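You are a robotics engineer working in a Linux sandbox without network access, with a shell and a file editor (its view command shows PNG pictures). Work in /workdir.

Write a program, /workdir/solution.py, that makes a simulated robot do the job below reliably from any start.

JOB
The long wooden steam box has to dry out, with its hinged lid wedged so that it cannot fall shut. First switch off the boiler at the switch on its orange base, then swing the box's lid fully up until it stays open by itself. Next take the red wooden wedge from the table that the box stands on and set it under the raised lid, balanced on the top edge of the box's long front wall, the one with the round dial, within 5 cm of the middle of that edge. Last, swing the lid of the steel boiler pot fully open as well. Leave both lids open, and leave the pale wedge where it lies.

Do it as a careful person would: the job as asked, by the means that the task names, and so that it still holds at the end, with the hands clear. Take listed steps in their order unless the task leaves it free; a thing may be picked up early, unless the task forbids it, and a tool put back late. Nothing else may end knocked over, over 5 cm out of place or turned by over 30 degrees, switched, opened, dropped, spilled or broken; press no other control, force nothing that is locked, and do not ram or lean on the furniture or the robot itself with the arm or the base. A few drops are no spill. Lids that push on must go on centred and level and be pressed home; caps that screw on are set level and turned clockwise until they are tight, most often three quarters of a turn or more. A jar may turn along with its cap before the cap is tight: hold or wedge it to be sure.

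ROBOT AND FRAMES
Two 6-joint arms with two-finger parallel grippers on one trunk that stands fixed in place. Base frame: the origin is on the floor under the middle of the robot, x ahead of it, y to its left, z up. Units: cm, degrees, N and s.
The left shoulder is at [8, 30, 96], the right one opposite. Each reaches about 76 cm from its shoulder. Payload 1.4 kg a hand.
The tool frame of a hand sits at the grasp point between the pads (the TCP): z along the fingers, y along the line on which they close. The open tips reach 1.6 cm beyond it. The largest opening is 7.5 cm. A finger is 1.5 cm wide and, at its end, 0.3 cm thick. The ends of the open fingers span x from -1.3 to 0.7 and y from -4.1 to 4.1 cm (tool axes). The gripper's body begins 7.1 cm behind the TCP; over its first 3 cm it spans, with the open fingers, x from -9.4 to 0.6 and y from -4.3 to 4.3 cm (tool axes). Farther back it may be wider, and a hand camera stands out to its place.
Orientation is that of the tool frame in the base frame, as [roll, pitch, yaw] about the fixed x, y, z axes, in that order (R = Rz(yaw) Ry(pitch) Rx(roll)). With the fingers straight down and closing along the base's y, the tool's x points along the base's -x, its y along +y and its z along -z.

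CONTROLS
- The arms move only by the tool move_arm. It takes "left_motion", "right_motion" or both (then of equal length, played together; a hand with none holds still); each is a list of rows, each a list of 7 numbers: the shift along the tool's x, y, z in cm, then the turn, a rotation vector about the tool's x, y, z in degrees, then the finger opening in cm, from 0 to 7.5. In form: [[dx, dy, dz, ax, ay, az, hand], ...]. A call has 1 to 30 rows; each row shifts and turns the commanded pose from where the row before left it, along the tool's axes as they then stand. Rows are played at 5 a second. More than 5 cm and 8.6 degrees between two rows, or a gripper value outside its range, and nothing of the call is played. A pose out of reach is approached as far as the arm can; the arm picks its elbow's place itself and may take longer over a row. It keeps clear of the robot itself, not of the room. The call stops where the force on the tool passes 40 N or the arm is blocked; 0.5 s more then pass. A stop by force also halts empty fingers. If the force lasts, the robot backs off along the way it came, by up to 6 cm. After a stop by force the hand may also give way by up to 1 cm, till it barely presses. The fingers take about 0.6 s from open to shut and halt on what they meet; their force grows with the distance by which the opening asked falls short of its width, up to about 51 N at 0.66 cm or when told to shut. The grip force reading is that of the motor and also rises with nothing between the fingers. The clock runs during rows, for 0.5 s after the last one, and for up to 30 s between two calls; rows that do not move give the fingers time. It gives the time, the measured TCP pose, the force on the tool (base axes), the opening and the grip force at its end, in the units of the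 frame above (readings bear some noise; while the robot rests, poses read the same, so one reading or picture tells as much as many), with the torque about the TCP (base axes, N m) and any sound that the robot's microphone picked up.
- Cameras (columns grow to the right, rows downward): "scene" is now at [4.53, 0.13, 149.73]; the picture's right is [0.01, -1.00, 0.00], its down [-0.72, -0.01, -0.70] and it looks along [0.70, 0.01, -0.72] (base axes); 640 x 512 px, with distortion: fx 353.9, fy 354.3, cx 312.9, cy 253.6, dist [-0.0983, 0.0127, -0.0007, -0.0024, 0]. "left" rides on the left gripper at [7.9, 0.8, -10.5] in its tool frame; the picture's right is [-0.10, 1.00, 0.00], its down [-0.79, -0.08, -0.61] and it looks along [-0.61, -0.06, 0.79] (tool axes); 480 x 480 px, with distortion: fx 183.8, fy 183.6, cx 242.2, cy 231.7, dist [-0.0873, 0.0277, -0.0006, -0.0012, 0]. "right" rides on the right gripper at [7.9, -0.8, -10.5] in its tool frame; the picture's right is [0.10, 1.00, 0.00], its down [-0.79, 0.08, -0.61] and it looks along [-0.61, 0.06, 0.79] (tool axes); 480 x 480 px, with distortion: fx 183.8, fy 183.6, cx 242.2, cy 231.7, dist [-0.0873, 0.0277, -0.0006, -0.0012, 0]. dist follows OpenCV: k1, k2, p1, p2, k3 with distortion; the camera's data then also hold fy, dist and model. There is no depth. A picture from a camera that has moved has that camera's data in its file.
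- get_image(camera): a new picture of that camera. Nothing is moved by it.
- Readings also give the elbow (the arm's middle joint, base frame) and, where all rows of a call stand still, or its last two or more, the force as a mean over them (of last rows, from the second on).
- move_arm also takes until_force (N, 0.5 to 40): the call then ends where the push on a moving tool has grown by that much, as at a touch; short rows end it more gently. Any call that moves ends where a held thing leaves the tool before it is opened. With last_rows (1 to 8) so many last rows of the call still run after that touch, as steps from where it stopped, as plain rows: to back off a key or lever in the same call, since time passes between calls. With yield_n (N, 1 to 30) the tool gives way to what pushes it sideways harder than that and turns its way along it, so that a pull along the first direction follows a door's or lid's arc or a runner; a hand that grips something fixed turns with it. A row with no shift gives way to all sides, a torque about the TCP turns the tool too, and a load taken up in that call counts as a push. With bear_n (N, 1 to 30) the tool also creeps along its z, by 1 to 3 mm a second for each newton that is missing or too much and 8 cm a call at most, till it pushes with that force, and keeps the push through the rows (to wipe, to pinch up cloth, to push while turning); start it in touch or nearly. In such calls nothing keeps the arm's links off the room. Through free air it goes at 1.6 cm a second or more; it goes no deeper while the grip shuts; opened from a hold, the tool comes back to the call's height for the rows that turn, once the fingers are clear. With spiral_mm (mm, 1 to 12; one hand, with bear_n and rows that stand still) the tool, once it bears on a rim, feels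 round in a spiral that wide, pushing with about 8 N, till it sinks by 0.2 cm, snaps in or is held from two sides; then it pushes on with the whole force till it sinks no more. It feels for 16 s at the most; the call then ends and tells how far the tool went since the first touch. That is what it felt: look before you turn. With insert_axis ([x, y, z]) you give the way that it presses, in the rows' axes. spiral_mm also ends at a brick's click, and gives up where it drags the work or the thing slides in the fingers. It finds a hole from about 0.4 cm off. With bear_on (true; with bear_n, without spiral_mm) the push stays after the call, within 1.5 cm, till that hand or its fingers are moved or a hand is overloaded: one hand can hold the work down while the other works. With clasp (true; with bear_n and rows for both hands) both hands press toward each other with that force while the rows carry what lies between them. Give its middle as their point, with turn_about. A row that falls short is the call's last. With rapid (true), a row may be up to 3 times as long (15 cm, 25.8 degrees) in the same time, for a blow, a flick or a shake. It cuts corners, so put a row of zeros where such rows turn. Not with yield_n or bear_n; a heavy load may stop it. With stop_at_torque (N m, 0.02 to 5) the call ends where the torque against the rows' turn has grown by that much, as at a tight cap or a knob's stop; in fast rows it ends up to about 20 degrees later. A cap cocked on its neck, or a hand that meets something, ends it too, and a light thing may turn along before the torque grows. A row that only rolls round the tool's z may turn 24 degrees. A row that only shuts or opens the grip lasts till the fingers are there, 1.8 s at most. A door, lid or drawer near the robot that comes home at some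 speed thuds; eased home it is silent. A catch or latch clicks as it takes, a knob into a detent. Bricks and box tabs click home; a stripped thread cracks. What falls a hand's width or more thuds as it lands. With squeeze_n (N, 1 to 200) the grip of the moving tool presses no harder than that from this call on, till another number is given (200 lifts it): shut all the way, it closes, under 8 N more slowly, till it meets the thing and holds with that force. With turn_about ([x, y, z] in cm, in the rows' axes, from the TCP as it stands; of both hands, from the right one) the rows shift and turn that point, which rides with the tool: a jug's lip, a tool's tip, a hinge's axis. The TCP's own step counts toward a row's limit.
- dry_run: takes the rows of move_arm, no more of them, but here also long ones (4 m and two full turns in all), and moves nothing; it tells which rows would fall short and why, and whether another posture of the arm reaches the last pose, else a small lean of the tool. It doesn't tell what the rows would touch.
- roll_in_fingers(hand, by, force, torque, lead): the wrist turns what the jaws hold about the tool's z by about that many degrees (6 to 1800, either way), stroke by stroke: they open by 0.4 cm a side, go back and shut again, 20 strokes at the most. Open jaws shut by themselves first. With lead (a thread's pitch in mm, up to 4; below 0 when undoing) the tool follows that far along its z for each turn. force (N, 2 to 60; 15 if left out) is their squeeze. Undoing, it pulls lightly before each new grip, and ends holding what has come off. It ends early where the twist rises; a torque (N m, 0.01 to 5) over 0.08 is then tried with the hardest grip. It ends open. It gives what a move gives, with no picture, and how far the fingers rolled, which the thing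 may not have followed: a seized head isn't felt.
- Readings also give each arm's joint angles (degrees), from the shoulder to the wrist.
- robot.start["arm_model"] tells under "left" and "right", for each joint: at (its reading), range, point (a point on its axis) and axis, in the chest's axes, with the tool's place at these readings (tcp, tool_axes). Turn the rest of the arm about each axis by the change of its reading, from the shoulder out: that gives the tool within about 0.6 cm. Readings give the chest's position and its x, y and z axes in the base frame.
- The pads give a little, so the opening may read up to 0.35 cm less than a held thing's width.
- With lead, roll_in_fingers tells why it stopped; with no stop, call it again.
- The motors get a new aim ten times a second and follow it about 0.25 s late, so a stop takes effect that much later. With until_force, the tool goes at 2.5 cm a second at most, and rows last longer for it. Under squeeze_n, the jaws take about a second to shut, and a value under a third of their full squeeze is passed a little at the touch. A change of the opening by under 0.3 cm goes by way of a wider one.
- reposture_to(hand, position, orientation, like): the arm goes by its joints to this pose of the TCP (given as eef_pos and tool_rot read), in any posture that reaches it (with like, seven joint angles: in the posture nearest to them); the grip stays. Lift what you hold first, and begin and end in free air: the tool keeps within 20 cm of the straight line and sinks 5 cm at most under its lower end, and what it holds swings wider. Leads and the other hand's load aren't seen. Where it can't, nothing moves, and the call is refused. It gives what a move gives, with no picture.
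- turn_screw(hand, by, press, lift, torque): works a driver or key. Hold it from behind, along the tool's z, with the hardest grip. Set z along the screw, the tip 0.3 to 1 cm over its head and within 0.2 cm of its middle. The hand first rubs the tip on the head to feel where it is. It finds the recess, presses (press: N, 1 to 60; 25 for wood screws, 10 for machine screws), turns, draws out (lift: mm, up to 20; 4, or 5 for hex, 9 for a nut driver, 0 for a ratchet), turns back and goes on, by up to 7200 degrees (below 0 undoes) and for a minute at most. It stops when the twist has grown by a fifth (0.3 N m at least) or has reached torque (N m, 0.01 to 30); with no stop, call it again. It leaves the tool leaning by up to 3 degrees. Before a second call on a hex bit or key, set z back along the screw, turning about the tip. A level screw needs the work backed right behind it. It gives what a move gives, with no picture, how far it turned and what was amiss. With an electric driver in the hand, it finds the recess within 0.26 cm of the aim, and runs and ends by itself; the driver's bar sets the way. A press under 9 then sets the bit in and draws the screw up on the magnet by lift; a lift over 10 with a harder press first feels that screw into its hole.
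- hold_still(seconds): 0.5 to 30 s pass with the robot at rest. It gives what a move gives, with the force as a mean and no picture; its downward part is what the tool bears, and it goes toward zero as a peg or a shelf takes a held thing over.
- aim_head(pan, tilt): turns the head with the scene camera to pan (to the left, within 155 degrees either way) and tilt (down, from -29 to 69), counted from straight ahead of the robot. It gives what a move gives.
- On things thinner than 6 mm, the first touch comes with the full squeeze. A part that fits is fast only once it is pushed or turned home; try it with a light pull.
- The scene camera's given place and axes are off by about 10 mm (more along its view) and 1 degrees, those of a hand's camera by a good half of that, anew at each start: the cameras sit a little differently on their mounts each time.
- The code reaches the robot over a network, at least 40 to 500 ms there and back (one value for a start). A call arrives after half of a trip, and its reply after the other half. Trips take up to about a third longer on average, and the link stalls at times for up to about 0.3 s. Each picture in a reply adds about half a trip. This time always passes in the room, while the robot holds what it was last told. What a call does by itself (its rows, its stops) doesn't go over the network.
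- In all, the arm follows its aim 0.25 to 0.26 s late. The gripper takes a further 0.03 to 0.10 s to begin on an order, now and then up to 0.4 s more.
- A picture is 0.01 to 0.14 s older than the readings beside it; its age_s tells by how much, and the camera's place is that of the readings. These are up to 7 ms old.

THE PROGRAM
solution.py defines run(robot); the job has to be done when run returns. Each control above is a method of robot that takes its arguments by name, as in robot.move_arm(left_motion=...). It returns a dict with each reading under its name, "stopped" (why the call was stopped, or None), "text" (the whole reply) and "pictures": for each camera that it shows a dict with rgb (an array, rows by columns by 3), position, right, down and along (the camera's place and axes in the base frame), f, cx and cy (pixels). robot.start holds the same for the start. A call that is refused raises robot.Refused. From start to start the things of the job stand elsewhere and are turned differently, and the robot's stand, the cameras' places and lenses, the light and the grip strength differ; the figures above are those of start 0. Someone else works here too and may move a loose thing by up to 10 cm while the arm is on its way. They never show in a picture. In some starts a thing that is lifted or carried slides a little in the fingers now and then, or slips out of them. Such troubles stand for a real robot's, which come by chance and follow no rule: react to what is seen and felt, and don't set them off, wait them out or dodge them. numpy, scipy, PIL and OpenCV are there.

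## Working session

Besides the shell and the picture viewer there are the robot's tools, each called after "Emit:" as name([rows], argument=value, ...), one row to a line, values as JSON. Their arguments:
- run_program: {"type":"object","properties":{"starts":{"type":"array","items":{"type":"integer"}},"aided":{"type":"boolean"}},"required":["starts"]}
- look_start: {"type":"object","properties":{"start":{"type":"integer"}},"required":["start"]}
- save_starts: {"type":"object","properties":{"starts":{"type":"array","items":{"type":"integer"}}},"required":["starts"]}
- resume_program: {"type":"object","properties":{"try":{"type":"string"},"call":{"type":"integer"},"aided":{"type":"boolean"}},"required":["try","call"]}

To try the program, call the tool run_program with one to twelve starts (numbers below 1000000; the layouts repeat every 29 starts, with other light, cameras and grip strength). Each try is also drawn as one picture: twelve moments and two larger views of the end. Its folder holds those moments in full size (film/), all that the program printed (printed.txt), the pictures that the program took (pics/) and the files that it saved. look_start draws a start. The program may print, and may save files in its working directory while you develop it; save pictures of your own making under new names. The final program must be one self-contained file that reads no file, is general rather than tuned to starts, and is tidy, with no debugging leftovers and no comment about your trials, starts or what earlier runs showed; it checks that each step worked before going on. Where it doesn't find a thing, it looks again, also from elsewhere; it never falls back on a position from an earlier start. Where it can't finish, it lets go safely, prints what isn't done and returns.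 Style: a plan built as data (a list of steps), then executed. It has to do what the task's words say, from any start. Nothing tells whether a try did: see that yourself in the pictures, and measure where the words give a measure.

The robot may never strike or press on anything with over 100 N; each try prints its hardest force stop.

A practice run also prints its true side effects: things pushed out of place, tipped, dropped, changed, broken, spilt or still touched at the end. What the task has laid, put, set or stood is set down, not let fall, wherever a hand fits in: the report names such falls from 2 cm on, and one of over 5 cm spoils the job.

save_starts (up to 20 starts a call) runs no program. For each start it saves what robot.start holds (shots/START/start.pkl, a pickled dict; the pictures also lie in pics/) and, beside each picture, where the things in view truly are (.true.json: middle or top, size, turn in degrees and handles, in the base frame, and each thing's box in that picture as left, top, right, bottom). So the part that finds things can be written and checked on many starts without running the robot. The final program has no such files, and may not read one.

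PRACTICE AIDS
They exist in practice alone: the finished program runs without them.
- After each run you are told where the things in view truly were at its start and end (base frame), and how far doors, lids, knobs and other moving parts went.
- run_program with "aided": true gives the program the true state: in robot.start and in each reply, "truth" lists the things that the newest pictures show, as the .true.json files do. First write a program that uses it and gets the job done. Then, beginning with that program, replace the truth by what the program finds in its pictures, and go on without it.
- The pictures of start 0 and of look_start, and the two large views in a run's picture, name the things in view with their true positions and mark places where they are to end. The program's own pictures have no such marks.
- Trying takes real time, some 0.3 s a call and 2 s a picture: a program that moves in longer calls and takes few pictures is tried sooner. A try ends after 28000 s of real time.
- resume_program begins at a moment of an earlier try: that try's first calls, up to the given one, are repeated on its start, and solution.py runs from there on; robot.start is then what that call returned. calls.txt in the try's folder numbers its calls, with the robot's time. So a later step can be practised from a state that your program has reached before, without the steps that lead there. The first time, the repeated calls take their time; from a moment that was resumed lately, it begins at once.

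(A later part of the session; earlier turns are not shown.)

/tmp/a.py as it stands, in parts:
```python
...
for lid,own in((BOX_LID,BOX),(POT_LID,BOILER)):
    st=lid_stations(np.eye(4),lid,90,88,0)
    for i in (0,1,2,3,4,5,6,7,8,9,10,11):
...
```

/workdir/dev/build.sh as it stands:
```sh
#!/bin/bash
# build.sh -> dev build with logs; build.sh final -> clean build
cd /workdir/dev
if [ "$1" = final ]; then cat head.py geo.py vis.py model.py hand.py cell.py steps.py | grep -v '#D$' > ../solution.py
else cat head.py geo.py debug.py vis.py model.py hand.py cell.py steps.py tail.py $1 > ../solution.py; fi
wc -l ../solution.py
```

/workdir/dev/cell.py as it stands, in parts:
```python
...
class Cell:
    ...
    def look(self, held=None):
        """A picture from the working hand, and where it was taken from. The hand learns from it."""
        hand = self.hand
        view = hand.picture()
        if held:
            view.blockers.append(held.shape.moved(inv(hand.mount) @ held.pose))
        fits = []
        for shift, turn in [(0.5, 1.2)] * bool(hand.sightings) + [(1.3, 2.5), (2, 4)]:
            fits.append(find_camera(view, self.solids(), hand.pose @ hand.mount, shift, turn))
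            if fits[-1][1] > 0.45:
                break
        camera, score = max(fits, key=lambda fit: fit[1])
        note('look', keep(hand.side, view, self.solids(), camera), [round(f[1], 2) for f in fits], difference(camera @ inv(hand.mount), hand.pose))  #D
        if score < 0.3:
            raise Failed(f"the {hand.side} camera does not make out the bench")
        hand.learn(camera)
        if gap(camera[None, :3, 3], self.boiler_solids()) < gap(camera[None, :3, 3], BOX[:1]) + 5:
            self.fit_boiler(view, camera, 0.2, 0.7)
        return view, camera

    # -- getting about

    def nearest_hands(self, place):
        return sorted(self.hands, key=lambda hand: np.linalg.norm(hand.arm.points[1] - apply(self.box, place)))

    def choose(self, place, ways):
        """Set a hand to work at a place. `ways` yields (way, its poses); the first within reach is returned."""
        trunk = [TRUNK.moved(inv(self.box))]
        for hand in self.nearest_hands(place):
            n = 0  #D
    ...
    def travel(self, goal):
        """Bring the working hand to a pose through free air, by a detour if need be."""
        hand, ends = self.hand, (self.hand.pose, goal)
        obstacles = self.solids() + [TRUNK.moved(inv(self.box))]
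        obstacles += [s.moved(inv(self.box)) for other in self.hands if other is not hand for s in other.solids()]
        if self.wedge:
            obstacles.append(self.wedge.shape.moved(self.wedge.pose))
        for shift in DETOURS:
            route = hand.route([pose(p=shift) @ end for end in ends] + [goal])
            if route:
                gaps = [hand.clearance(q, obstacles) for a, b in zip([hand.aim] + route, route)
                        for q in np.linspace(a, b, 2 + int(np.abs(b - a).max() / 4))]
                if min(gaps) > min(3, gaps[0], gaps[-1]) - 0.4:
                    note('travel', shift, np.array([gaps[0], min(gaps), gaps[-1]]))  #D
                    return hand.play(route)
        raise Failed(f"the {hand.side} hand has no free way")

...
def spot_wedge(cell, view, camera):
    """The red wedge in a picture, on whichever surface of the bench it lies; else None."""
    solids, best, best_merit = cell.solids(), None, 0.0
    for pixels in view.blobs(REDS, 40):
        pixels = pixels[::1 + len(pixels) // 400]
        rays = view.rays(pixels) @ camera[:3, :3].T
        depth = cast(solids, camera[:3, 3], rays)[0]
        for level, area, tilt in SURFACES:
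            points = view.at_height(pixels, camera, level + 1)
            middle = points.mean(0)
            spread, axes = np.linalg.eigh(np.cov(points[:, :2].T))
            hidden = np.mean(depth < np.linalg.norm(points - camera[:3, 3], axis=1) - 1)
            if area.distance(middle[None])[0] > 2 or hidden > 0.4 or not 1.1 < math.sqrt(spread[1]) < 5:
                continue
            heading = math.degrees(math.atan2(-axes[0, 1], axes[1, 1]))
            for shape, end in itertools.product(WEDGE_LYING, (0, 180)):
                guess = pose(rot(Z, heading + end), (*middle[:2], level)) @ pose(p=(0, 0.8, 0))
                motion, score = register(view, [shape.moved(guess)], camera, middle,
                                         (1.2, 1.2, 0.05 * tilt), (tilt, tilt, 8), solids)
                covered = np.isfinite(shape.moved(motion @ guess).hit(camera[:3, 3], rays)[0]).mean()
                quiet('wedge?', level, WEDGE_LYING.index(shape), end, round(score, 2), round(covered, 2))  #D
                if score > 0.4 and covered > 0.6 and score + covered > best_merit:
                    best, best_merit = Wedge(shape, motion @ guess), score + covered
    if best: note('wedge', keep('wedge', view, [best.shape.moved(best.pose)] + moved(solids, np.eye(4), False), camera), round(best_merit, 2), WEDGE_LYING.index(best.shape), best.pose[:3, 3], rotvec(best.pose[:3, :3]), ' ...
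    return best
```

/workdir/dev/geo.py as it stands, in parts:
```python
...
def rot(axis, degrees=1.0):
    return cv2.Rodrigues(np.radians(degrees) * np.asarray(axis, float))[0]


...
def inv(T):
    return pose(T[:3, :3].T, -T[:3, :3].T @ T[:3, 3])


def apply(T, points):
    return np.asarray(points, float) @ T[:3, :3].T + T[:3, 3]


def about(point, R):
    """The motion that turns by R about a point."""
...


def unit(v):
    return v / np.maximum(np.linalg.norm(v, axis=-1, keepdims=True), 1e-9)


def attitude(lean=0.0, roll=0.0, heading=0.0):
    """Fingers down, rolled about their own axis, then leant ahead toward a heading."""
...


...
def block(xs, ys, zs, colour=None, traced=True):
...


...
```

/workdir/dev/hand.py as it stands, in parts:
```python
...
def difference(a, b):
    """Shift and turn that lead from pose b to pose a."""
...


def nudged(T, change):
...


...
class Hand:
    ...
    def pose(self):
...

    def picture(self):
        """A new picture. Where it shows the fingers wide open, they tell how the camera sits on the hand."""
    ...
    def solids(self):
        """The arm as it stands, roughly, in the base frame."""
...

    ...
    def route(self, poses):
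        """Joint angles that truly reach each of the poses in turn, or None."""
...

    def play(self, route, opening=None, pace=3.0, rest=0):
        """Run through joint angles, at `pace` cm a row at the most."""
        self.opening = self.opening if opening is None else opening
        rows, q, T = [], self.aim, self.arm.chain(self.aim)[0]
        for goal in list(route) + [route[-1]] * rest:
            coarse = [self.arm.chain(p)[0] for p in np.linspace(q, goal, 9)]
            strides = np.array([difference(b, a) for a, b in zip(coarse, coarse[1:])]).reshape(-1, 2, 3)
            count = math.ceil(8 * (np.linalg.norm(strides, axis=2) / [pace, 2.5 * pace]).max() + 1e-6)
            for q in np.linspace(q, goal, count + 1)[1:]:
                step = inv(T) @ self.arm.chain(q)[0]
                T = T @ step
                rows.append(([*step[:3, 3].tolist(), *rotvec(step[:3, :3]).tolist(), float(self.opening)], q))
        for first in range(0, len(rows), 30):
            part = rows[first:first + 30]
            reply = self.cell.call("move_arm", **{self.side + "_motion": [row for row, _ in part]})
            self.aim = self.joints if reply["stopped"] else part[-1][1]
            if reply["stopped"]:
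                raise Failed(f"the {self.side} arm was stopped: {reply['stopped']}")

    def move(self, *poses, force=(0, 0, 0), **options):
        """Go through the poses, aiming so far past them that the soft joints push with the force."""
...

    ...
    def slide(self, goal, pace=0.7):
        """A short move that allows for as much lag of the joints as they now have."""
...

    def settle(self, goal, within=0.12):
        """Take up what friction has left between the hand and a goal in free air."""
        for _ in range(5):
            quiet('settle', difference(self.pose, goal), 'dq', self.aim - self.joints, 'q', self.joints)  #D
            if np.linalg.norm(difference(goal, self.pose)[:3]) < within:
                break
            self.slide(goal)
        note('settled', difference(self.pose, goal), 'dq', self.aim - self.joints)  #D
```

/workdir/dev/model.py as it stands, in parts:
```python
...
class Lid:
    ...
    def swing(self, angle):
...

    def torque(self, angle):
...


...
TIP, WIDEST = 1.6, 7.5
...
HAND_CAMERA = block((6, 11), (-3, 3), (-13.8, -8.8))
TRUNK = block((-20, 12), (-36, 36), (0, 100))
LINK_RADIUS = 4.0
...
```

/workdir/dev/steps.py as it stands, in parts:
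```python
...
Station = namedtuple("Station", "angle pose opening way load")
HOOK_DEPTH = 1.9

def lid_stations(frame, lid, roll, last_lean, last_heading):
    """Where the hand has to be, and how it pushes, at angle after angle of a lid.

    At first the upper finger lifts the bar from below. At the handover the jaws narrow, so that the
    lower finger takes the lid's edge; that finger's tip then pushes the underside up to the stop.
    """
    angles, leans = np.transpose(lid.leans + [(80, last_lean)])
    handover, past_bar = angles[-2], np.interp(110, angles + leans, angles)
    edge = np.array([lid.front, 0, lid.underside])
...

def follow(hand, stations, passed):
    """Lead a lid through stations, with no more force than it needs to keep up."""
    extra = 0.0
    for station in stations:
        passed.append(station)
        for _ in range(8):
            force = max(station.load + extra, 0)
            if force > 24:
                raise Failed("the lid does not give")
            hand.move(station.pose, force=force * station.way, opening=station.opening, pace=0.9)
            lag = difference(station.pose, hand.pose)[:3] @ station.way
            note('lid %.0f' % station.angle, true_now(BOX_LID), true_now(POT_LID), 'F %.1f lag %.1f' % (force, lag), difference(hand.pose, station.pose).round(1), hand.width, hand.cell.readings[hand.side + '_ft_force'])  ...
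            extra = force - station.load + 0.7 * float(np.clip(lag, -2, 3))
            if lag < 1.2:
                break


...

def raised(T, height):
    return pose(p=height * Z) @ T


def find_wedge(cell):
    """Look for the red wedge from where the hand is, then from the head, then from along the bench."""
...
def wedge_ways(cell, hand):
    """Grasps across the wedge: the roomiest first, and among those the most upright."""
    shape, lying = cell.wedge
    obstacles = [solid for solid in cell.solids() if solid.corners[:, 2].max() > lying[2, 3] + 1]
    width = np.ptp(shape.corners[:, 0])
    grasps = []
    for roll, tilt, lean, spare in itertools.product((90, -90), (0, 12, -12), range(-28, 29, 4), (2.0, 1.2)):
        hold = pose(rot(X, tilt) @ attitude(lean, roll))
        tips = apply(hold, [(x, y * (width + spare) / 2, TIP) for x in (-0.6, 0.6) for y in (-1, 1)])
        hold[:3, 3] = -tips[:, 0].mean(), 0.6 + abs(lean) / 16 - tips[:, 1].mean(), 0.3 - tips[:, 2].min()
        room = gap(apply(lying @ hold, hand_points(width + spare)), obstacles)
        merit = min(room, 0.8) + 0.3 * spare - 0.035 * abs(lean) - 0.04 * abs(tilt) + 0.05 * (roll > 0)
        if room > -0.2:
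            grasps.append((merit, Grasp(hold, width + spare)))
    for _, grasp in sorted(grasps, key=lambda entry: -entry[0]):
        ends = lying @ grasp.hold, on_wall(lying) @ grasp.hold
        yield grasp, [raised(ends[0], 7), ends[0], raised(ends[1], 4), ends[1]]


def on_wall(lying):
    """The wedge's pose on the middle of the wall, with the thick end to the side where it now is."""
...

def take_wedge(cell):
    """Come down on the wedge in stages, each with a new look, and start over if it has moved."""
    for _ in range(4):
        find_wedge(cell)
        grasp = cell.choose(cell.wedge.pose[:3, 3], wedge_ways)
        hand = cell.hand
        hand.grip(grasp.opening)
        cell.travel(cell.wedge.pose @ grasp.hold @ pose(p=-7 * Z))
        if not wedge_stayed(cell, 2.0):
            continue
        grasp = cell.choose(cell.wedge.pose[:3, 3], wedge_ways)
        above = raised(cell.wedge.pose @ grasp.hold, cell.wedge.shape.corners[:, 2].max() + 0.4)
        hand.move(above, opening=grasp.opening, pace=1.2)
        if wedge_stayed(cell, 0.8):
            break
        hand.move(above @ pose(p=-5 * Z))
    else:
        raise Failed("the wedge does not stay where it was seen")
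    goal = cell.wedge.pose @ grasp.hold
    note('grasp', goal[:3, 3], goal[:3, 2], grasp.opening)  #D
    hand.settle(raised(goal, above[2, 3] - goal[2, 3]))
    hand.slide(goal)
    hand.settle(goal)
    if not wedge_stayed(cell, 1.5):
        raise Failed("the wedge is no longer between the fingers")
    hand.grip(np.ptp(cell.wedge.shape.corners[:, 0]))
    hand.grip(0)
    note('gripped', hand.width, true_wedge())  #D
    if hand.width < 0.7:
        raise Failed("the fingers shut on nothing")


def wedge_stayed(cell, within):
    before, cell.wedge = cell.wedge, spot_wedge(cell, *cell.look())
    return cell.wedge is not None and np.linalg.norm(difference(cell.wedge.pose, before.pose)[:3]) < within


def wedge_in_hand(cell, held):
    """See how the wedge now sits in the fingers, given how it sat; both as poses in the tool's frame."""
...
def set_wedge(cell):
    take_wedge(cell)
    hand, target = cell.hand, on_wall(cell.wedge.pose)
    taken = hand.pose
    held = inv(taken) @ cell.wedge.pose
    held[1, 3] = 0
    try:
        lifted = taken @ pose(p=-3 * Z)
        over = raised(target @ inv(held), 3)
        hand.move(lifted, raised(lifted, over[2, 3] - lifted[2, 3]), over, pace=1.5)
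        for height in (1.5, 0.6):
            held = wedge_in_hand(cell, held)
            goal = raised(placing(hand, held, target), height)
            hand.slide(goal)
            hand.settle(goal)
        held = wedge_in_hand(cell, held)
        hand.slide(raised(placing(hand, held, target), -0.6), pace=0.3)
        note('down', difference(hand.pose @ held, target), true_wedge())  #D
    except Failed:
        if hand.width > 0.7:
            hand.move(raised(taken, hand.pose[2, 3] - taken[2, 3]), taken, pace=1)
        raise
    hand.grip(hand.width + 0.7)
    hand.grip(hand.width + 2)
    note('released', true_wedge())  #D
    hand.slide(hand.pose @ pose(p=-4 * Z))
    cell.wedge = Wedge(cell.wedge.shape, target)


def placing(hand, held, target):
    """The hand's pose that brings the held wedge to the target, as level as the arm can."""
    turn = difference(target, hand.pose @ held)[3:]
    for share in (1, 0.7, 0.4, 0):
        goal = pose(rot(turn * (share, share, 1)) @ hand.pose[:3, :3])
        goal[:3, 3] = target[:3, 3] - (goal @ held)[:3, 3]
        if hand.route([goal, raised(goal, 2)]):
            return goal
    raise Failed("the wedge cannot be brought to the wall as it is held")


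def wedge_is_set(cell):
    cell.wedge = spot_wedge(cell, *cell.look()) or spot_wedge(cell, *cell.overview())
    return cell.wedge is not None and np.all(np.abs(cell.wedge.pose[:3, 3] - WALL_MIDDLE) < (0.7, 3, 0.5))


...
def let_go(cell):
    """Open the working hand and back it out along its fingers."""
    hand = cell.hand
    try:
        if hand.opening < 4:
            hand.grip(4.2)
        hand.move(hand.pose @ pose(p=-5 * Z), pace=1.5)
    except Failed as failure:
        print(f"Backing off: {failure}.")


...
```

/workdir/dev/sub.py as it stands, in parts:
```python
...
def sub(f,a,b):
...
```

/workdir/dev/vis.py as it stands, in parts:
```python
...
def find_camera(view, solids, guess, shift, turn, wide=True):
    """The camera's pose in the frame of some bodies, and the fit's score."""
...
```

View /tmp/v.png

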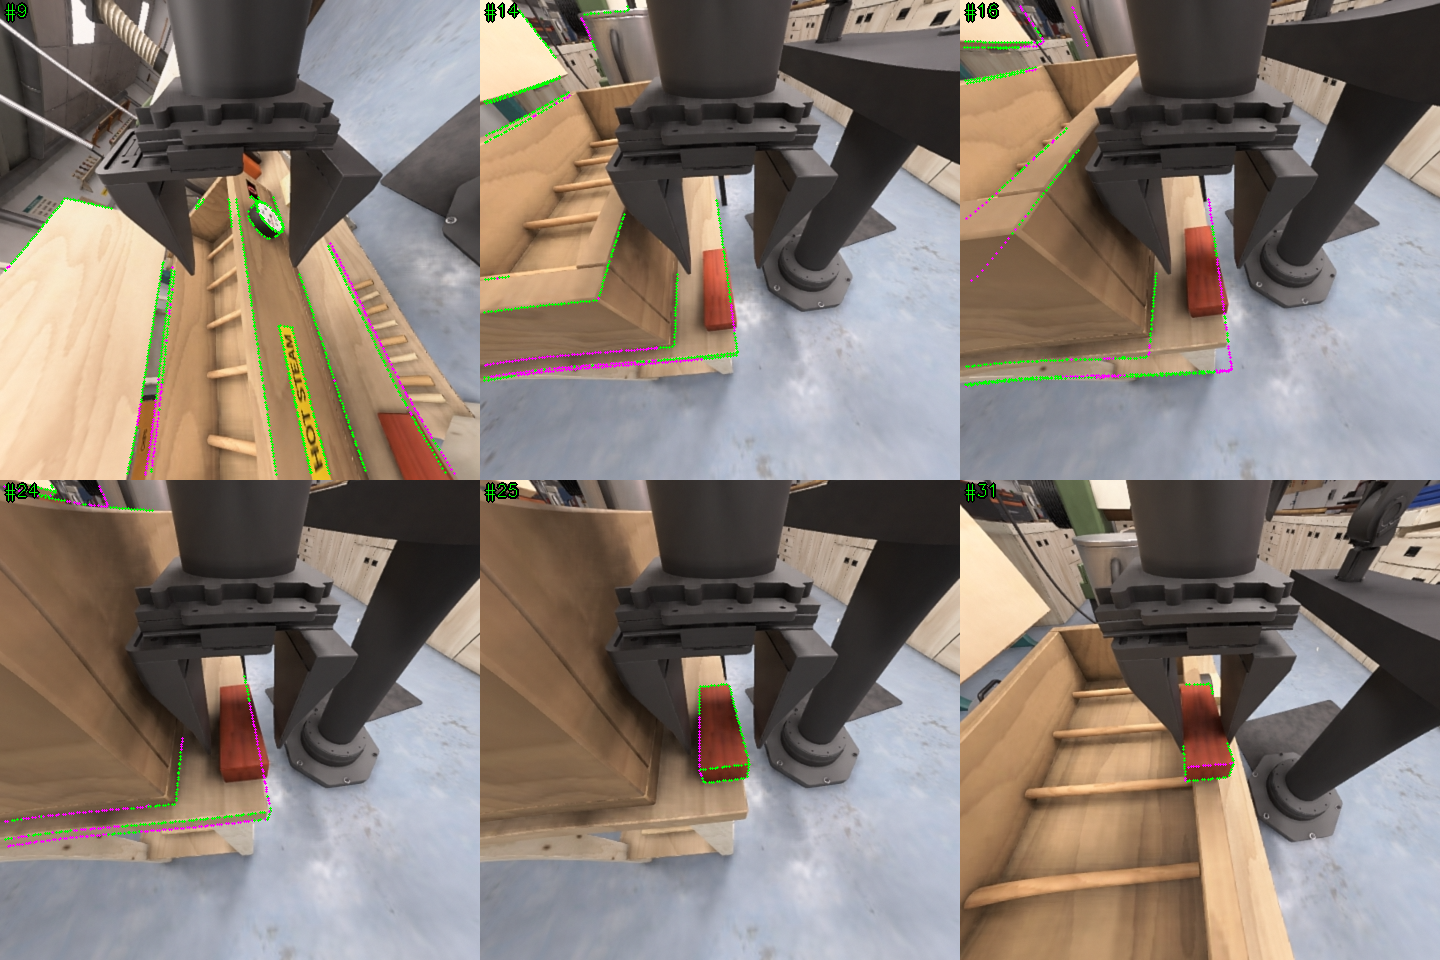

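```bash
cd /workdir/dev && python3 - <<'E'
from sub import *
sub('model.py','TRUNK = block((-20, 12), (-36, 36), (0, 100))','TRUNK = block((-20, 11), (-35, 35), (0, 97))')
sub('hand.py','''    def play(self''','''    def within_reach(self, goal, pivot=None):
        """The goal, leant toward the box by as little as the arm's reach demands."""
        for lean in (0, 2, 4, 6, 9, 12, 16, 20, 26, 34):
            leant = about(goal[:3, 3] if pivot is None else pivot, rot(Y, -lean)) @ goal
            if self.route([leant, pose(p=(0.4, 0, 0.4)) @ leant]):
                return leant
        return goal

    def play(self''')
sub('hand.py','''    def settle(self, goal, within=0.12):''','''    def settle(self, goal, within=0.15):''')
sub('hand.py','''                break
            self.slide(goal)
''','''                break
            self.slide(nudged(goal, 0.25 * difference(self.pose, goal)))
''')
sub('cell.py','''        for shift, turn in [(0.5, 1.2)] * bool(hand.sightings) + [(1.3, 2.5), (2, 4)]:
            fits.append(find_camera(view, self.solids(), hand.pose @ hand.mount, shift, turn))
            if fits[-1][1] > 0.45:
                break
''','''        for shift, turn in [(0.35, 0.9)] * bool(hand.sightings) + [(1.3, 2.5), (2, 4)]:
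            camera, score = find_camera(view, self.solids(), hand.pose @ hand.mount, shift, turn)
            fits.append((camera, score - 0.07 * len(fits)))
            if score > 0.5:
                break
''')
sub('cell.py','''    # -- getting about
''','''    def glance(self):
        """Like look, for places too near to show much of the bench: the hand is trusted to know where it is."""
        return self.hand.picture(), self.hand.pose @ self.hand.mount

    # -- getting about
''')
sub('cell.py','''            route = hand.route([pose(p=shift) @ end for end in ends] + [goal])
''','''            route = hand.route([hand.within_reach(pose(p=shift) @ end) for end in ends if any(shift)] + [goal])
''')
sub('cell.py','(1.2, 1.2, 0.05 * tilt)','(1.2, 1.2, 0.1 + 0.05 * tilt)')
s=open('steps.py').read()
a=s.index('def lid_stations'); b=s.index('def follow(')
s=s[:a]+'''def lid_stations(frame, lid, roll, last_lean, headings):
    """Where the hand has to be, and how it pushes, at angle after angle of a lid.

    At first the upper finger lifts the bar from below. At the handover the jaws narrow, so that the
    lower finger takes the lid's edge; that finger's tip then pushes the underside up to the stop.
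    """
    angles, leans = np.transpose(lid.leans + [(80, last_lean)])
    handover, past_bar = angles[-2], np.interp(110, angles + leans, angles)
    narrow = lid.bar[2] - lid.underside - lid.radius - 0.7
    _, side, finger = (rot(Y, -handover) @ attitude(leans[-2], 0, headings[0])).T
    edge = np.array([lid.front, 0, lid.underside])
    edge[1] = (lid.bar - edge) @ side / side[1]
    under = HOOK_DEPTH + (lid.bar - edge) @ finger

    def station(angle, opening, hooked=False):
        lean = np.interp(angle, angles, leans)
        heading = np.interp(angle, (past_bar, lid.travel), headings)
        down, _, ahead = attitude(lean, 0, heading).T
        if hooked:
            touch, along, above = lid.bar, TIP - HOOK_DEPTH, opening / 2 + 0.55 + lid.radius
        elif lean + angle < 90:
            touch, along, above = edge, TIP - under, -opening / 2
        else:
            touch, along, above = edge + under * unit(finger * (1, 1, 0)), TIP, -opening / 2
        touch = apply(lid.swing(angle), touch)
        tangent = np.cross(Y, touch - lid.hinge)
        way = unit(unit(tangent) - 0.5 * hooked * down)
        place = pose(attitude(lean, roll, heading), touch - along * ahead + above * down) @ pose(p=0.4 * X)
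        return Station(angle, frame @ place, opening, frame[:3, :3] @ way, lid.torque(angle) / (way @ tangent))

    return ([station(angle, WIDEST, hooked=True) for angle in np.linspace(0, handover, 6)]
            + [station(angle, narrow) for angle in np.linspace(handover, past_bar, 5)]
            + [station(angle, WIDEST) for angle in np.linspace(past_bar, lid.travel, 10)])


def lid_ways(lid, cell, hand):
    """Ways to open a lid: square to the hinge if possible, else turned more into line with the arm."""
    shoulder = apply(inv(cell.box @ cell.frame(lid)), hand.arm.points[1])
    frame = cell.frame(lid) @ pose(p=np.clip(shoulder[1], -lid.leeway, lid.leeway) * Y)
    bearing = np.clip(math.degrees(math.atan2(-shoulder[1], lid.hinge[0] - shoulder[0])), -25, 25)
    for share, roll, last_lean in itertools.product((0, 0.5, 1), (90, -90), (88, 96, 104)):
        stations = lid_stations(frame, lid, roll * hand.outward, last_lean, (share * bearing, bearing))
        clear, before, hooked = (raised(stations[0].pose, -0.5) @ pose(p=-back * Z) for back in (8, 3.5, 0))
        entry = [hand.within_reach(clear), before, hooked]
        yield (entry, stations), entry + [pose(p=station.way) @ station.pose for station in stations]


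'''+s[b:]
open('steps.py','w').write(s)
sub('steps.py','''def raised(T, height):
    return pose(p=height * Z) @ T


''','')
sub('geo.py','''def unit(v):''','''def raised(T, height):
    return pose(p=height * Z) @ T


def unit(v):''')
sub('steps.py','''        ends = lying @ grasp.hold, on_wall(lying) @ grasp.hold
        yield grasp, [raised(ends[0], 7), ends[0], raised(ends[1], 4), ends[1]]
''','''        yield grasp, [raised(lying @ grasp.hold, 4), lying @ grasp.hold, hand.within_reach(on_wall(lying) @ grasp.hold)]
''')
sub('steps.py','''        cell.travel(cell.wedge.pose @ grasp.hold @ pose(p=-7 * Z))
        if not wedge_stayed(cell, 2.0):''','''        cell.travel(hand.within_reach(cell.wedge.pose @ grasp.hold @ pose(p=-9 * Z)))
        if not wedge_stayed(cell, cell.look(), 2.0):''')
sub('steps.py','wedge_stayed(cell, 0.8)','wedge_stayed(cell, cell.glance(), 0.9)')
sub('steps.py','wedge_stayed(cell, 1.5)','wedge_stayed(cell, cell.glance(), 1.2)')
sub('steps.py','''def wedge_stayed(cell, within):
    before, cell.wedge = cell.wedge, spot_wedge(cell, *cell.look())''','''def wedge_stayed(cell, sight, within):
    before, cell.wedge = cell.wedge, spot_wedge(cell, *sight)''')
sub('steps.py','''        over = raised(target @ inv(held), 3)
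        hand.move(lifted, raised(lifted, over[2, 3] - lifted[2, 3]), over, pace=1.5)
        for height in (1.5, 0.6):
            held = wedge_in_hand(cell, held)
            goal = raised(placing(hand, held, target), height)
            hand.slide(goal)
            hand.settle(goal)
        held = wedge_in_hand(cell, held)
        hand.slide(raised(placing(hand, held, target), -0.6), pace=0.3)
''','''        over = placing(hand, held, raised(target, 2.5))
        hand.move(lifted, hand.within_reach(raised(lifted, over[2, 3] - lifted[2, 3])), over, pace=1.5)
        for height in (0.9, 0.5):
            held = wedge_in_hand(cell, held)
            goal = placing(hand, held, raised(target, height))
            hand.slide(goal)
            hand.settle(goal)
        hand.slide(raised(goal, -1.2), pace=0.3)
''')
sub('steps.py','''    hand.slide(hand.pose @ pose(p=-4 * Z))
''','''    hand.slide(hand.within_reach(raised(hand.pose, 4.5)))
''')
s=open('steps.py').read()
a=s.index('    turn = difference(target, hand.pose @ held)'); b=s.index('def wedge_is_set')
s=s[:a]+'''    return hand.within_reach(target @ inv(held), target[:3, 3])


'''+s[b:]
open('steps.py','w').write(s)
sub('steps.py','hand.move(hand.pose @ pose(p=-5 * Z), pace=1.5)','hand.move(hand.within_reach(hand.pose @ pose(p=-5 * Z)), pace=1.5)')
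E
sed -i 's/90,88,0)/90,88,(0,0))/' /tmp/a.py; python3 /tmp/a.py; ./build.sh
```

```text
--- 0
chose right 1 [ 12.   4. 133. -26.  99.   9.] [ 14.  27. 140.  -8. 100.  10.]
chose left 1 [ 10.   4.  48. -25.  90. -90.] [ 26.  55. 137.  -4. 110. -72.]
chose left 1 [ -9.  35.  70.  24.  89. -99.] [ 19.  43. 108.  59.  93. -71.]
    [ 0.14  0.   -0.99] [-0.  1. -0.] [-0.22  1.1   2.23] 5.0 0.32802629470825195
chose right 1 [ 10.   7.  70. -28.  94. -90.] [ 18.  44. 107.  43. 103. -76.]
--- 1
chose right 1 [ -8.  -8. 146. -33.  85.  -5.] [ -6.  20. 152.  -9.  85.  -5.]
chose left 1 [ 18.   9.  65. -27.  89. -90.] [ 47.  45. 130.   3. 124. -55.]
chose left 1 [  4.  26.  70.  16.  91. -86.] [ 33.  43. 123.  60.  94. -57.]
    [ 0.14  0.   -0.99] [-0.  1. -0.] [-0.22  1.1   2.23] 5.0 0.3118863105773926
chose right 1 [  1.  -8.  90. -34.  91. -90.] [  2.  32. 122.  36.  95. -89.]
--- 12
chose right 1 [ 21.   8. 129. -23. 104.  15.] [ 24.  29. 136.  -6. 106.  17.]
chose left 1 [  6.   0.  51. -26.  90. -90.] [ 17.  53. 142.  -7. 103. -79.]
chose left 1 [  3.  34.  76.  23.  90. -87.] [ 13.  40. 109.  56.  92. -77.]
    [ 0.14  0.   -0.99] [-0.  1. -0.] [-0.22  1.1   2.23] 5.0 0.32390570640563965
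chose right 1 [ 14.  12.  67. -27.  93. -90.] [ 26.  46. 101.  46. 108. -70.]
--- 18
chose left 1 [ 24.  45.  75.  29. 131.  61.] [ 29.  54.  78.  45. 133.  68.]
chose left 1 [-39. -44. 106. -36.  94. -90.] [-20.  19. 168.  10. 109. -73.]
chose left 3 [-92.   7. 118.  21.  84.  44.] [-48.  34. 123.  42.  90.  87.]
    [ 0.14  0.   -0.99] [-0. -1. -0.] [-0.22  1.1   2.23] 5.0 0.33150649070739746
chose left 13 [  2.  29.  32. -23. 108. -89.] [ 20.  54.  76.  65. 118. -58.]
--- 26
chose right 1 [-16.   5. 132. -26.  79. -12.] [-14.  28. 139.  -8.  80. -10.]
chose left 2 [ 21.  22.  31. -34.  89. -91.] [ 47.  68. 112.  10. 124. -55.]
chose left 1 [ 17.  33.  60.   9.  96. -74.] [ 37.  50. 113.  54. 102. -55.]
    [ 0.34  0.   -0.94] [-0.  1. -0.] [-0.55  1.85  2.52] 4.2 0.30978846549987793
chose right 1 [ -7.   4.  69. -29.  85. -95.] [ -2.  44. 111.  40.  95. -90.]
--- 17
chose right 1 [  4.   3. 135. -28.  93.   3.] [  4.  26. 142. -10.  93.   3.]
chose left 1 [ 14.   9.  42. -24.  89. -90.] [ 35.  58. 131.  -0. 116. -66.]
chose left 1 [ -7.  34.  61.  24.  89. -97.] [ 25.  48. 108.  63.  93. -65.]
    [ 0.14  0.   -0.99] [-0.  1. -0.] [-0.22  1.1   2.23] 5.0 0.303818941116333
chose right 1 [  6.   4.  71. -29.  94. -90.] [ 10.  43. 110.  41.  97. -82.]
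1209 ../solution.py
```

Emit:
run_program(starts=[0,18,26], aided=true)

```text
start 0: the program ran to its end; ended at 307 s after 223 calls; force stops 0; side effects: none; picture: runs/008_start0/film.png
truly, at the start (base frame, cm): steam boiler switch middle [47.9, -23.0, 77.9], turned to 50.0 degrees (shut 0.0, open 50.0); steam box lid middle [62.9, 18.0, 86.0], turned to -0.0 degrees (shut 0.0, open 105.0); padauk wedge middle [46.2, 37.8, 73.5], turned 0.0 degrees; boiler lid middle [62.7, -23.0, 94.7], turned to -0.0 degrees (shut 0.0, open 110.0); pine wedge middle [46.5, -3.2, 73.5], turned 0.0 degrees
truly, at the end (base frame, cm): steam boiler switch middle [48.0, -23.0, 76.3], turned to -0.0 degrees (shut 0.0, open 50.0); steam box lid middle [77.7, 18.0, 99.1], turned to 105.0 degrees (shut 0.0, open 105.0); padauk wedge middle [52.0, 16.7, 86.1], turned 0.0 degrees; boiler lid middle [74.6, -23.0, 102.7], turned to 110.0 degrees (shut 0.0, open 110.0); pine wedge middle [46.5, -3.2, 73.5], turned 0.0 degrees
truly, parts that move: steam boiler switch turns from 0 (shut) to 50 (open) degrees: 50 at the start, -0 to 50 on the way, -0 at the end; steam box lid turns from 0 (shut) to 105 (open) degrees: -0 at the start, -0 to 105 on the way, 105 at the end; boiler lid turns from 0 (shut) to 110 (open) degrees: -0 at the start, -0 to 110 on the way, 110 at the end
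Trying to swing the pot's lid fully open: the check shows that it did not work.
Trying to swing the pot's lid fully open: the check shows that it did not work.
Trying to swing the pot's lid fully open: the check shows that it did not work.
Trying to swing the pot's lid fully open: the check shows that it did not work.
Not done: swing the pot's lid fully open.

start 18: the program ran to its end; ended at 196 s after 143 calls; force stops 0; side effects: none; picture: runs/008_start18/film.png
truly, at the start (base frame, cm): steam boiler switch middle [57.2, 17.6, 77.9], turned to 50.0 degrees (shut 0.0, open 50.0); steam box lid middle [38.8, 57.2, 86.0], turned to -0.0 degrees (shut 0.0, open 105.0); padauk wedge middle [11.7, 60.7, 73.5], turned 45.0 degrees; boiler lid middle [67.7, 28.1, 94.7], turned to -0.0 degrees (shut 0.0, open 110.0); pine wedge middle [40.9, 31.9, 73.5], turned 45.0 degrees
truly, at the end (base frame, cm): steam boiler switch middle [57.2, 17.6, 76.3], turned to 0.1 degrees (shut 0.0, open 50.0); steam box lid middle [49.3, 67.7, 99.1], turned to 105.0 degrees (shut 0.0, open 105.0); padauk wedge middle [32.1, 48.5, 86.1], turned 45.0 degrees; boiler lid middle [76.1, 36.5, 102.7], turned to 110.0 degrees (shut 0.0, open 110.0); pine wedge middle [40.9, 31.9, 73.5], turned 45.0 degrees
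truly, parts that move: steam boiler switch turns from 0 (shut) to 50 (open) degrees: 50 at the start, 0.1 to 50 on the way, 0.1 at the end; steam box lid turns from 0 (shut) to 105 (open) degrees: -0 at the start, -0 to 105 on the way, 105 at the end; boiler lid turns from 0 (shut) to 110 (open) degrees: -0 at the start, -0 to 110 on the way, 110 at the end
Trying to swing the pot's lid fully open: the left arm was stopped: stopped in row 3 (left hand): the held thing left the tool; the commanded pose is now the measured one.

start 26: the program ran to its end; ended at 281 s after 218 calls; force stops 0; side effects: none; picture: runs/008_start26/film.png
truly, at the start (base frame, cm): steam boiler switch middle [47.9, -38.0, 77.9], turned to 50.0 degrees (shut 0.0, open 50.0); steam box lid middle [62.9, 3.0, 86.0], turned to -0.0 degrees (shut 0.0, open 105.0); padauk wedge middle [48.5, 20.0, 73.5], turned 0.0 degrees; boiler lid middle [62.7, -38.0, 94.7], turned to -0.0 degrees (shut 0.0, open 110.0); pine wedge middle [48.8, -21.0, 73.5], turned 0.0 degrees
truly, at the end (base frame, cm): steam boiler switch middle [48.0, -38.0, 76.3], turned to 0.1 degrees (shut 0.0, open 50.0); steam box lid middle [77.7, 3.0, 99.1], turned to 105.0 degrees (shut 0.0, open 105.0); padauk wedge middle [52.0, 1.7, 86.1], turned 0.0 degrees; boiler lid middle [74.6, -38.0, 102.7], turned to 110.0 degrees (shut 0.0, open 110.0); pine wedge middle [48.8, -21.0, 73.5], turned 0.0 degrees
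truly, parts that move: steam boiler switch turns from 0 (shut) to 50 (open) degrees: 50 at the start, 0.1 to 50 on the way, 0.1 at the end; steam box lid turns from 0 (shut) to 105 (open) degrees: -0 at the start, -0 to 105 on the way, 105 at the end; boiler lid turns from 0 (shut) to 110 (open) degrees: -0 at the start, -0 to 110 on the way, 110 at the end
Trying to swing the pot's lid fully open: the check shows that it did not work.
Trying to swing the pot's lid fully open: the check shows that it did not work.
Trying to swing the pot's lid fully open: the check shows that it did not work.
Trying to swing the pot's lid fully open: the check shows that it did not work.
Not done: swing the pot's lid fully open.
```

```bash
cd /workdir; sed -E 's/ +/ /g' runs/008_start0/log.txt | grep -v '^ \.' | sed -n "/== swing the pot/,\$p" | head -52; echo; sed -E 's/ +/ /g' runs/008_start18/log.txt | grep -v '^ \.' | sed -n "/== swing the pot/,\$p" | grep -v 'boiler\|settled' | cut -c1-170
```

```text
117.9 c61 == swing the pot's lid fully open
117.9 c61 chose right 1 [ 9. 10. 65. -24. 92. -91.] [ 17. 47. 104. 47. 101. -78.]
117.9 c61 travel (0, 0, 0) [2.49 2.49 7.96]
123.6 c62 calib right 0.76 [ 0.3 -0.17 0.52 0.18 0.3 -0.02]
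123.6 c62 look #24 [0.74] [-0.01 -0.01 0.09 0.11 -0.09 -0.08]
123.6 c62 boiler 0.78 [ 11.88 -41. ] [0.17]
123.6 c62 travel (0, 0, 0) [7.96 4.37 4.37]
128.2 c63 look #25 [0.77] [-0.22 -0.07 -0.05 0.39 0.66 0.07]
128.2 c63 boiler 0.77 [ 11.86 -41. ] [0.07]
130.6 c64 look #26 [0.73] [-0.04 0.26 0.06 0.12 0.07 0.27]
130.6 c64 boiler 0.76 [ 11.85 -41.01] [-0.06]
136.1 c69 settled [ 0.14 0.02 0.02 -0.07 -0.15 0.05] dq [-0.23 0.06 0.08 0.15 -0.21 0.14]
137.8 c70 look #27 [0.7] [-0.06 0.01 -0.08 0.03 0.3 0.07]
137.8 c70 boiler 0.73 [ 11.84 -41.01] [-0.]
140.1 c71 settled [-0.15 0.09 0.05 0.06 0.33 0.16] dq [-0.24 0.58 -0.11 -1.2 -0.09 -0.23]
141.5 c72 lid 0 105.0 1.0 F 2.6 lag 0.1 [-0. 0.1 -0.1 -0.2 -0. 0.1] 7.42 [-4.8, -2.0, -2.3]
142.6 c73 lid 5 105.0 12.6 F 2.7 lag -1.4 [ 0.5 0. 1.3 -0.3 -2.9 -0.2] 7.49 [0.1, 1.3, -1.2]
143.9 c74 lid 10 105.0 13.8 F 1.7 lag -0.6 [ 0.1 -0. 0.7 -0.6 -1.3 0.2] 7.49 [-6.3, -2.4, -2.7]
145.0 c75 lid 16 105.0 16.8 F 1.2 lag -0.1 [-0.2 -0. 0.3 -0.3 -0.7 0.4] 7.49 [-7.1, -1.4, -2.1]
146.3 c76 lid 21 105.0 19.8 F 1.1 lag 0.3 [-0.6 0. 0.1 -0.2 1.1 -0. ] 7.5 [2.4, 1.5, 3.0]
147.6 c77 lid 26 105.0 28.6 F 1.2 lag -0.4 [ 0.2 0.2 0.3 0.1 -0.5 -0.1] 7.52 [6.2, 2.5, 2.5]
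148.9 c78 lid 26 105.0 23.8 F 0.4 lag 0.2 [-0.5 0.2 0. 0. 0.5 -0.1] 2.69 [-6.4, -0.9, -2.5]
150.2 c79 lid 32 105.0 28.4 F 0.4 lag 0.6 [-0.2 0.2 -0.5 0.1 1.3 -0.1] 2.69 [6.9, 2.6, 1.7]
151.7 c80 lid 37 105.0 34.7 F 1.4 lag 0.4 [ 0.2 0.3 -0.6 0. 0.8 0.2] 2.69 [4.8, 1.6, -0.6]
153.1 c81 lid 43 105.0 39.7 F 1.6 lag 0.4 [ 0.3 0.4 -0.7 -0. 0.6 0.5] 2.74 [6.6, 1.6, 1.9]
154.4 c82 lid 48 105.0 46.8 F 1.7 lag 0.1 [ 0.3 0.4 -0.5 -0. 0.5 0.5] 2.7 [-1.3, -0.6, -1.8]
155.7 c83 lid 48 105.0 50.9 F 1.7 lag -0.8 [ 0. 0.2 1.1 0.4 -2. 0.2] 7.48 [-6.9, -1.2, -2.3]
156.7 c84 lid 55 105.0 56.2 F 1.0 lag -0.4 [ 0. 0.3 0.6 -0. -0.8 0.1] 7.47 [-3.1, 0.5, -1.0]
158.0 c85 lid 62 105.0 60.9 F 0.5 lag -0.0 [-0.2 0.3 0.4 0.3 0.3 -0.1] 7.47 [-3.2, -0.1, 0.1]
159.3 c86 lid 69 105.0 67.8 F 0.3 lag -0.0 [-0.2 0.3 0.4 0.3 0.3 0.3] 7.47 [-1.5, 0.4, 1.8]
160.6 c87 lid 76 105.0 75.0 F 0.1 lag -0.0 [-0.1 0.2 0.5 0.2 0. 0.1] 7.47 [-1.0, -0.1, 3.1]
161.7 c88 lid 82 105.0 80.5 F 0.0 lag 0.3 [-0.3 0.2 0. -0.1 0.4 0. ] 7.47 [-5.8, -0.6, 0.7]
162.8 c89 lid 89 105.0 87.7 F 0.0 lag 0.2 [-0.3 0.2 0.2 0.1 0. -0.3] 7.47 [-8.5, -1.0, -1.3]
163.9 c90 lid 96 105.0 94.9 F 0.0 lag 0.3 [-0.2 0.2 0.3 0.2 -0.3 -0.2] 7.47 [-12.2, -1.5, -1.3]
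165.0 c91 lid 103 105.0 102.0 F 0.0 lag 0.3 [-0.2 0.1 0.5 -0.1 -0.5 -0.1] 7.47 [-7.3, 0.1, -2.4]
166.1 c92 lid 110 105.0 110.0 F 0.0 lag 0.4 [-0.3 0.1 0.5 -0. -0.5 -0.1] 7.47 [-7.2, -0.5, 0.0]
168.1 c93 home 110.0 [ 0.04 0.16 0.07 -0.25 0.78 -0.27]
170.2 c94 travel (0, 0, 0) [7.76 3.07 6.17]
172.5 c95 look #28 [0.76] [-0.08 -0.17 -0.14 -0. -0.02 -0.15]
172.5 c95 boiler 0.72 [ 11.85 -41.01] [0.06]
172.5 c95 lid angle 27.5 110.0 [ 0 0 0 0 0 0 0 11 11 13 17 16 16 13 16 20 23 22 17 17 15 14 10 11 9 9 10 12 16 20 25 24 27 28 16 14 19 15 11 13 17 9 18 12 15]
172.5 c95 == swing the pot's lid fully open
172.5 c95 chose right 1 [ 9. 10. 65. -25. 92. -92.] [ 17. 47. 104. 46. 101. -78.]
172.5 c95 travel (0, 0, 0) [1.52 1.52 1.56]
174.6 c96 look #29 [0.67] [-0.04 -0.07 -0.04 0.02 -0.06 -0.12]
174.6 c96 boiler 0.56 [ 11.85 -41.02] [0.06]
177.0 c97 look #30 [0.59] [-0.08 0.03 -0.04 0.05 -0.06 0.09]
177.0 c97 boiler 0.55 [ 11.86 -41.02] [-0.02]
180.8 c100 settled [ 0.12 0.07 0.03 0.27 -0.26 0.05] dq [-0.31 0.02 0.49 -0.07 -0.01 -0.07]
182.5 c101 look #31 [0.59] [-0.05 -0.01 0.02 0.03 -0.04 -0.04]
182.5 c101 boiler 0.5 [ 11.86 -41.03] [-0.04]
184.4 c102 settled [-0. -0.04 0.17 0.08 -0.42 0.03] dq [-0.15 0.71 -0.54 -0.32 -0.3 -0.09]

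110.1 c60 == swing the pot's lid fully open
110.1 c60 chose left 13 [ 3. 31. 23. -21. 110. -90.] [ 21. 59. 74. 70. 121. -59.]
110.1 c60 travel (0, 0, 0) [1.77 1.77 3.94]
119.9 c61 look #22 [0.68] [-0.06 0.02 0.03 0.31 0.07 0.1 ]
122.4 c62 look #23 [0.64] [-0.15 -0.05 0.02 -0.02 0.09 -0.26]
127.3 c66 look #24 [0.65] [ 0.01 0.02 0.03 -0.24 0.04 -0.06]
133.8 c72 lid 0 105.0 2.3 F 2.6 lag 0.0 [-0.1 -0.1 0. 0.4 -0.2 -0.1] 7.47 [-4.3, 0.8, -2.8]
134.8 c73 lid 5 105.0 15.0 F 2.6 lag -1.7 [ 0.5 -0.2 1.6 -1.7 -2.4 0.3] 7.51 [-11.7, 3.1, -3.9]
136.0 c74 lid 10 105.0 14.9 F 1.4 lag -0.6 [ 0. -0.1 0.7 -0.7 -1.3 -0.2] 7.51 [-6.9, 0.8, -2.5]
137.0 c75 lid 16 105.0 18.2 F 1.0 lag -0.3 [-0.2 -0.1 0.5 -0.2 -0.6 -0.4] 7.51 [-8.0, 2.0, -3.1]
138.2 c76 lid 21 105.0 18.8 F 0.7 lag 0.7 [-0.8 -0.1 -0.2 0.7 1.5 -0.7] 7.49 [1.1, -3.3, 2.0]
139.4 c77 lid 26 105.0 25.3 F 1.1 lag 0.5 [-0.5 -0.5 -0.2 0.2 0.5 -0.4] 7.47 [3.4, -3.1, 1.4]
140.7 c78 lid 26 105.0 22.9 F 0.9 lag 0.2 [-0.5 -0.2 -0. -0.3 0.2 -0.2] 2.75 [-4.5, -1.4, 0.3]
141.8 c79 !! None stopped in row 3 (left hand): the held thing left the tool; the commanded pose is now the measured one
142.8 c80 !! None stopped in row 3 (left hand): the held thing left the tool; the commanded pose is now the measured one
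142.8 c80 FAILED the left arm was stopped: stopped in row 3 (left hand): the held thing left the tool; the commanded pose is now the measured one
145.5 c82 !! thud None
145.5 c82 == swing the pot's lid fully open
145.5 c82 chose left 13 [ 3. 31. 22. -21. 110. -90.] [ 20. 59. 74. 71. 121. -59.]
145.5 c82 travel (0, 0, 0) [3.14 3.14 4.49]
148.1 c83 look #25 [0.67] [ 0.16 0.04 -0.14 0.24 0.1 0.22]
150.4 c84 look #26 [0.66] [-0. 0.02 -0.11 0.07 0.16 0.01]
155.0 c88 look #27 [0.66] [-0.05 0.04 -0.01 -0.07 0.02 -0.03]
162.1 c94 lid 0 105.0 3.0 F 2.6 lag 0.0 [ 0. -0.1 -0. 0.1 -0.5 0. ] 7.47 [-0.6, -2.0, -3.4]
163.1 c95 lid 5 105.0 15.8 F 2.6 lag -1.9 [ 0.6 -0.3 1.9 -2.1 -3.2 0.4] 7.5 [-7.8, 1.8, -2.7]
164.3 c96 lid 10 105.0 15.3 F 1.2 lag -0.7 [ 0. -0.1 0.9 -0.6 -1.7 -0.1] 7.5 [-7.3, 0.9, -3.1]
165.3 c97 lid 16 105.0 18.1 F 0.6 lag -0.3 [-0.2 -0.2 0.5 -0.1 -0.8 -0.6] 7.5 [-1.8, -0.3, 0.1]
166.5 c98 lid 21 105.0 17.6 F 0.4 lag 0.9 [-1. -0.1 -0.4 0.8 1.4 -0.6] 7.47 [8.7, -5.5, 3.5]
167.7 c99 lid 26 105.0 26.6 F 0.9 lag 0.2 [-0.4 -0.5 0.1 -0.2 -0.2 -0.3] 7.49 [10.5, -5.6, 3.3]
169.0 c100 lid 26 105.0 23.7 F 0.5 lag 0.0 [-0.6 -0.1 0.2 -0. 0. -0.3] 2.73 [-7.1, 1.1, -1.8]
170.2 c101 lid 32 105.0 26.8 F 0.4 lag 1.0 [-0.5 -0.2 -0.9 0.8 0.7 -0.2] 2.73 [7.1, -3.4, 1.0]
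171.7 c102 lid 37 105.0 37.0 F 1.7 lag 0.1 [ 0.1 -0.3 -0.2 -0.4 -0.7 0.2] 2.73 [3.2, -2.0, -0.8]
172.7 c103 lid 43 105.0 41.5 F 1.6 lag 0.3 [ 0. -0.3 -0.4 -0.2 -0. 0.2] 2.73 [7.5, -3.2, 0.6]
174.2 c104 lid 48 105.0 46.5 F 1.7 lag 0.3 [-0.1 -0.3 -0.3 0.1 -0.1 -0.2] 2.86 [9.2, -4.1, 0.5]
175.4 c105 lid 48 105.0 53.2 F 1.8 lag -0.9 [ 0.2 0.2 1.1 -1.2 -1.4 0.6] 7.48 [-5.9, 1.0, -0.6]
176.4 c106 lid 55 105.0 55.5 F 1.0 lag 0.0 [ 0.1 -0.4 -0.2 -0. -0.2 0.2] 7.48 [5.7, -1.7, 1.1]
177.6 c107 lid 62 105.0 61.1 F 0.8 lag 0.3 [-0.1 -0.5 -0.5 0.5 -0.1 -0. ] 7.48 [-0.6, -0.9, -0.7]
178.8 c108 lid 69 105.0 68.8 F 0.8 lag 0.1 [ 0. -0.4 -0.3 0.4 0.1 -0. ] 7.48 [5.4, -2.8, 0.6]
180.0 c109 lid 76 105.0 76.2 F 0.6 lag -0.0 [-0.1 -0.1 0.4 -0.3 -0.5 0.2] 7.48 [2.3, -2.2, 1.1]
181.1 c110 lid 82 105.0 81.6 F 0.3 lag 0.2 [-0.4 0.1 0.8 -0.4 -0.2 0.1] 7.48 [-8.4, 0.2, -0.4]
182.1 c111 lid 89 105.0 88.4 F 0.3 lag 0.3 [-0.4 0.2 0.8 -1.1 -0.7 0.3] 7.48 [-9.7, 0.8, -1.4]
183.2 c112 lid 96 105.0 95.0 F 0.2 lag 0.5 [-0.4 0.1 0.9 -1. -0.9 0.2] 7.48 [-9.6, 0.2, -1.4]
184.4 c113 lid 103 105.0 101.9 F 0.3 lag 0.5 [-0.3 0.2 0.9 -1. -0.9 0.4] 7.48 [-9.2, 0.9, -1.2]
185.4 c114 lid 110 105.0 110.0 F 0.4 lag 0.5 [-0.2 0.2 0.9 -1. -0.9 0.4] 7.48 [-4.0, -0.3, -0.1]
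187.4 c115 home 110.0 [0.14 0.36 0.53 0.25 0.01 1.07]
189.6 c116 travel (0, 0, 0) [7.48 2.99 5.89]
191.9 c117 look #28 [0.68] [-0.17 -0.03 0.18 0.45 -0.54 -0.03]
191.9 c117 lid angle 110.0 110.0 [89 85 81 47 0 0 1 23 28 28 30 30 30 27 29 35 37 35 30 33 33 28 23 24 23 23 18 17 18 18 17 8 14 20 13 14 17 11 6 14 15 18 9 15 48]
191.9 c117 travel (0, 0, 0) [6.07 6.07 7.97]
```

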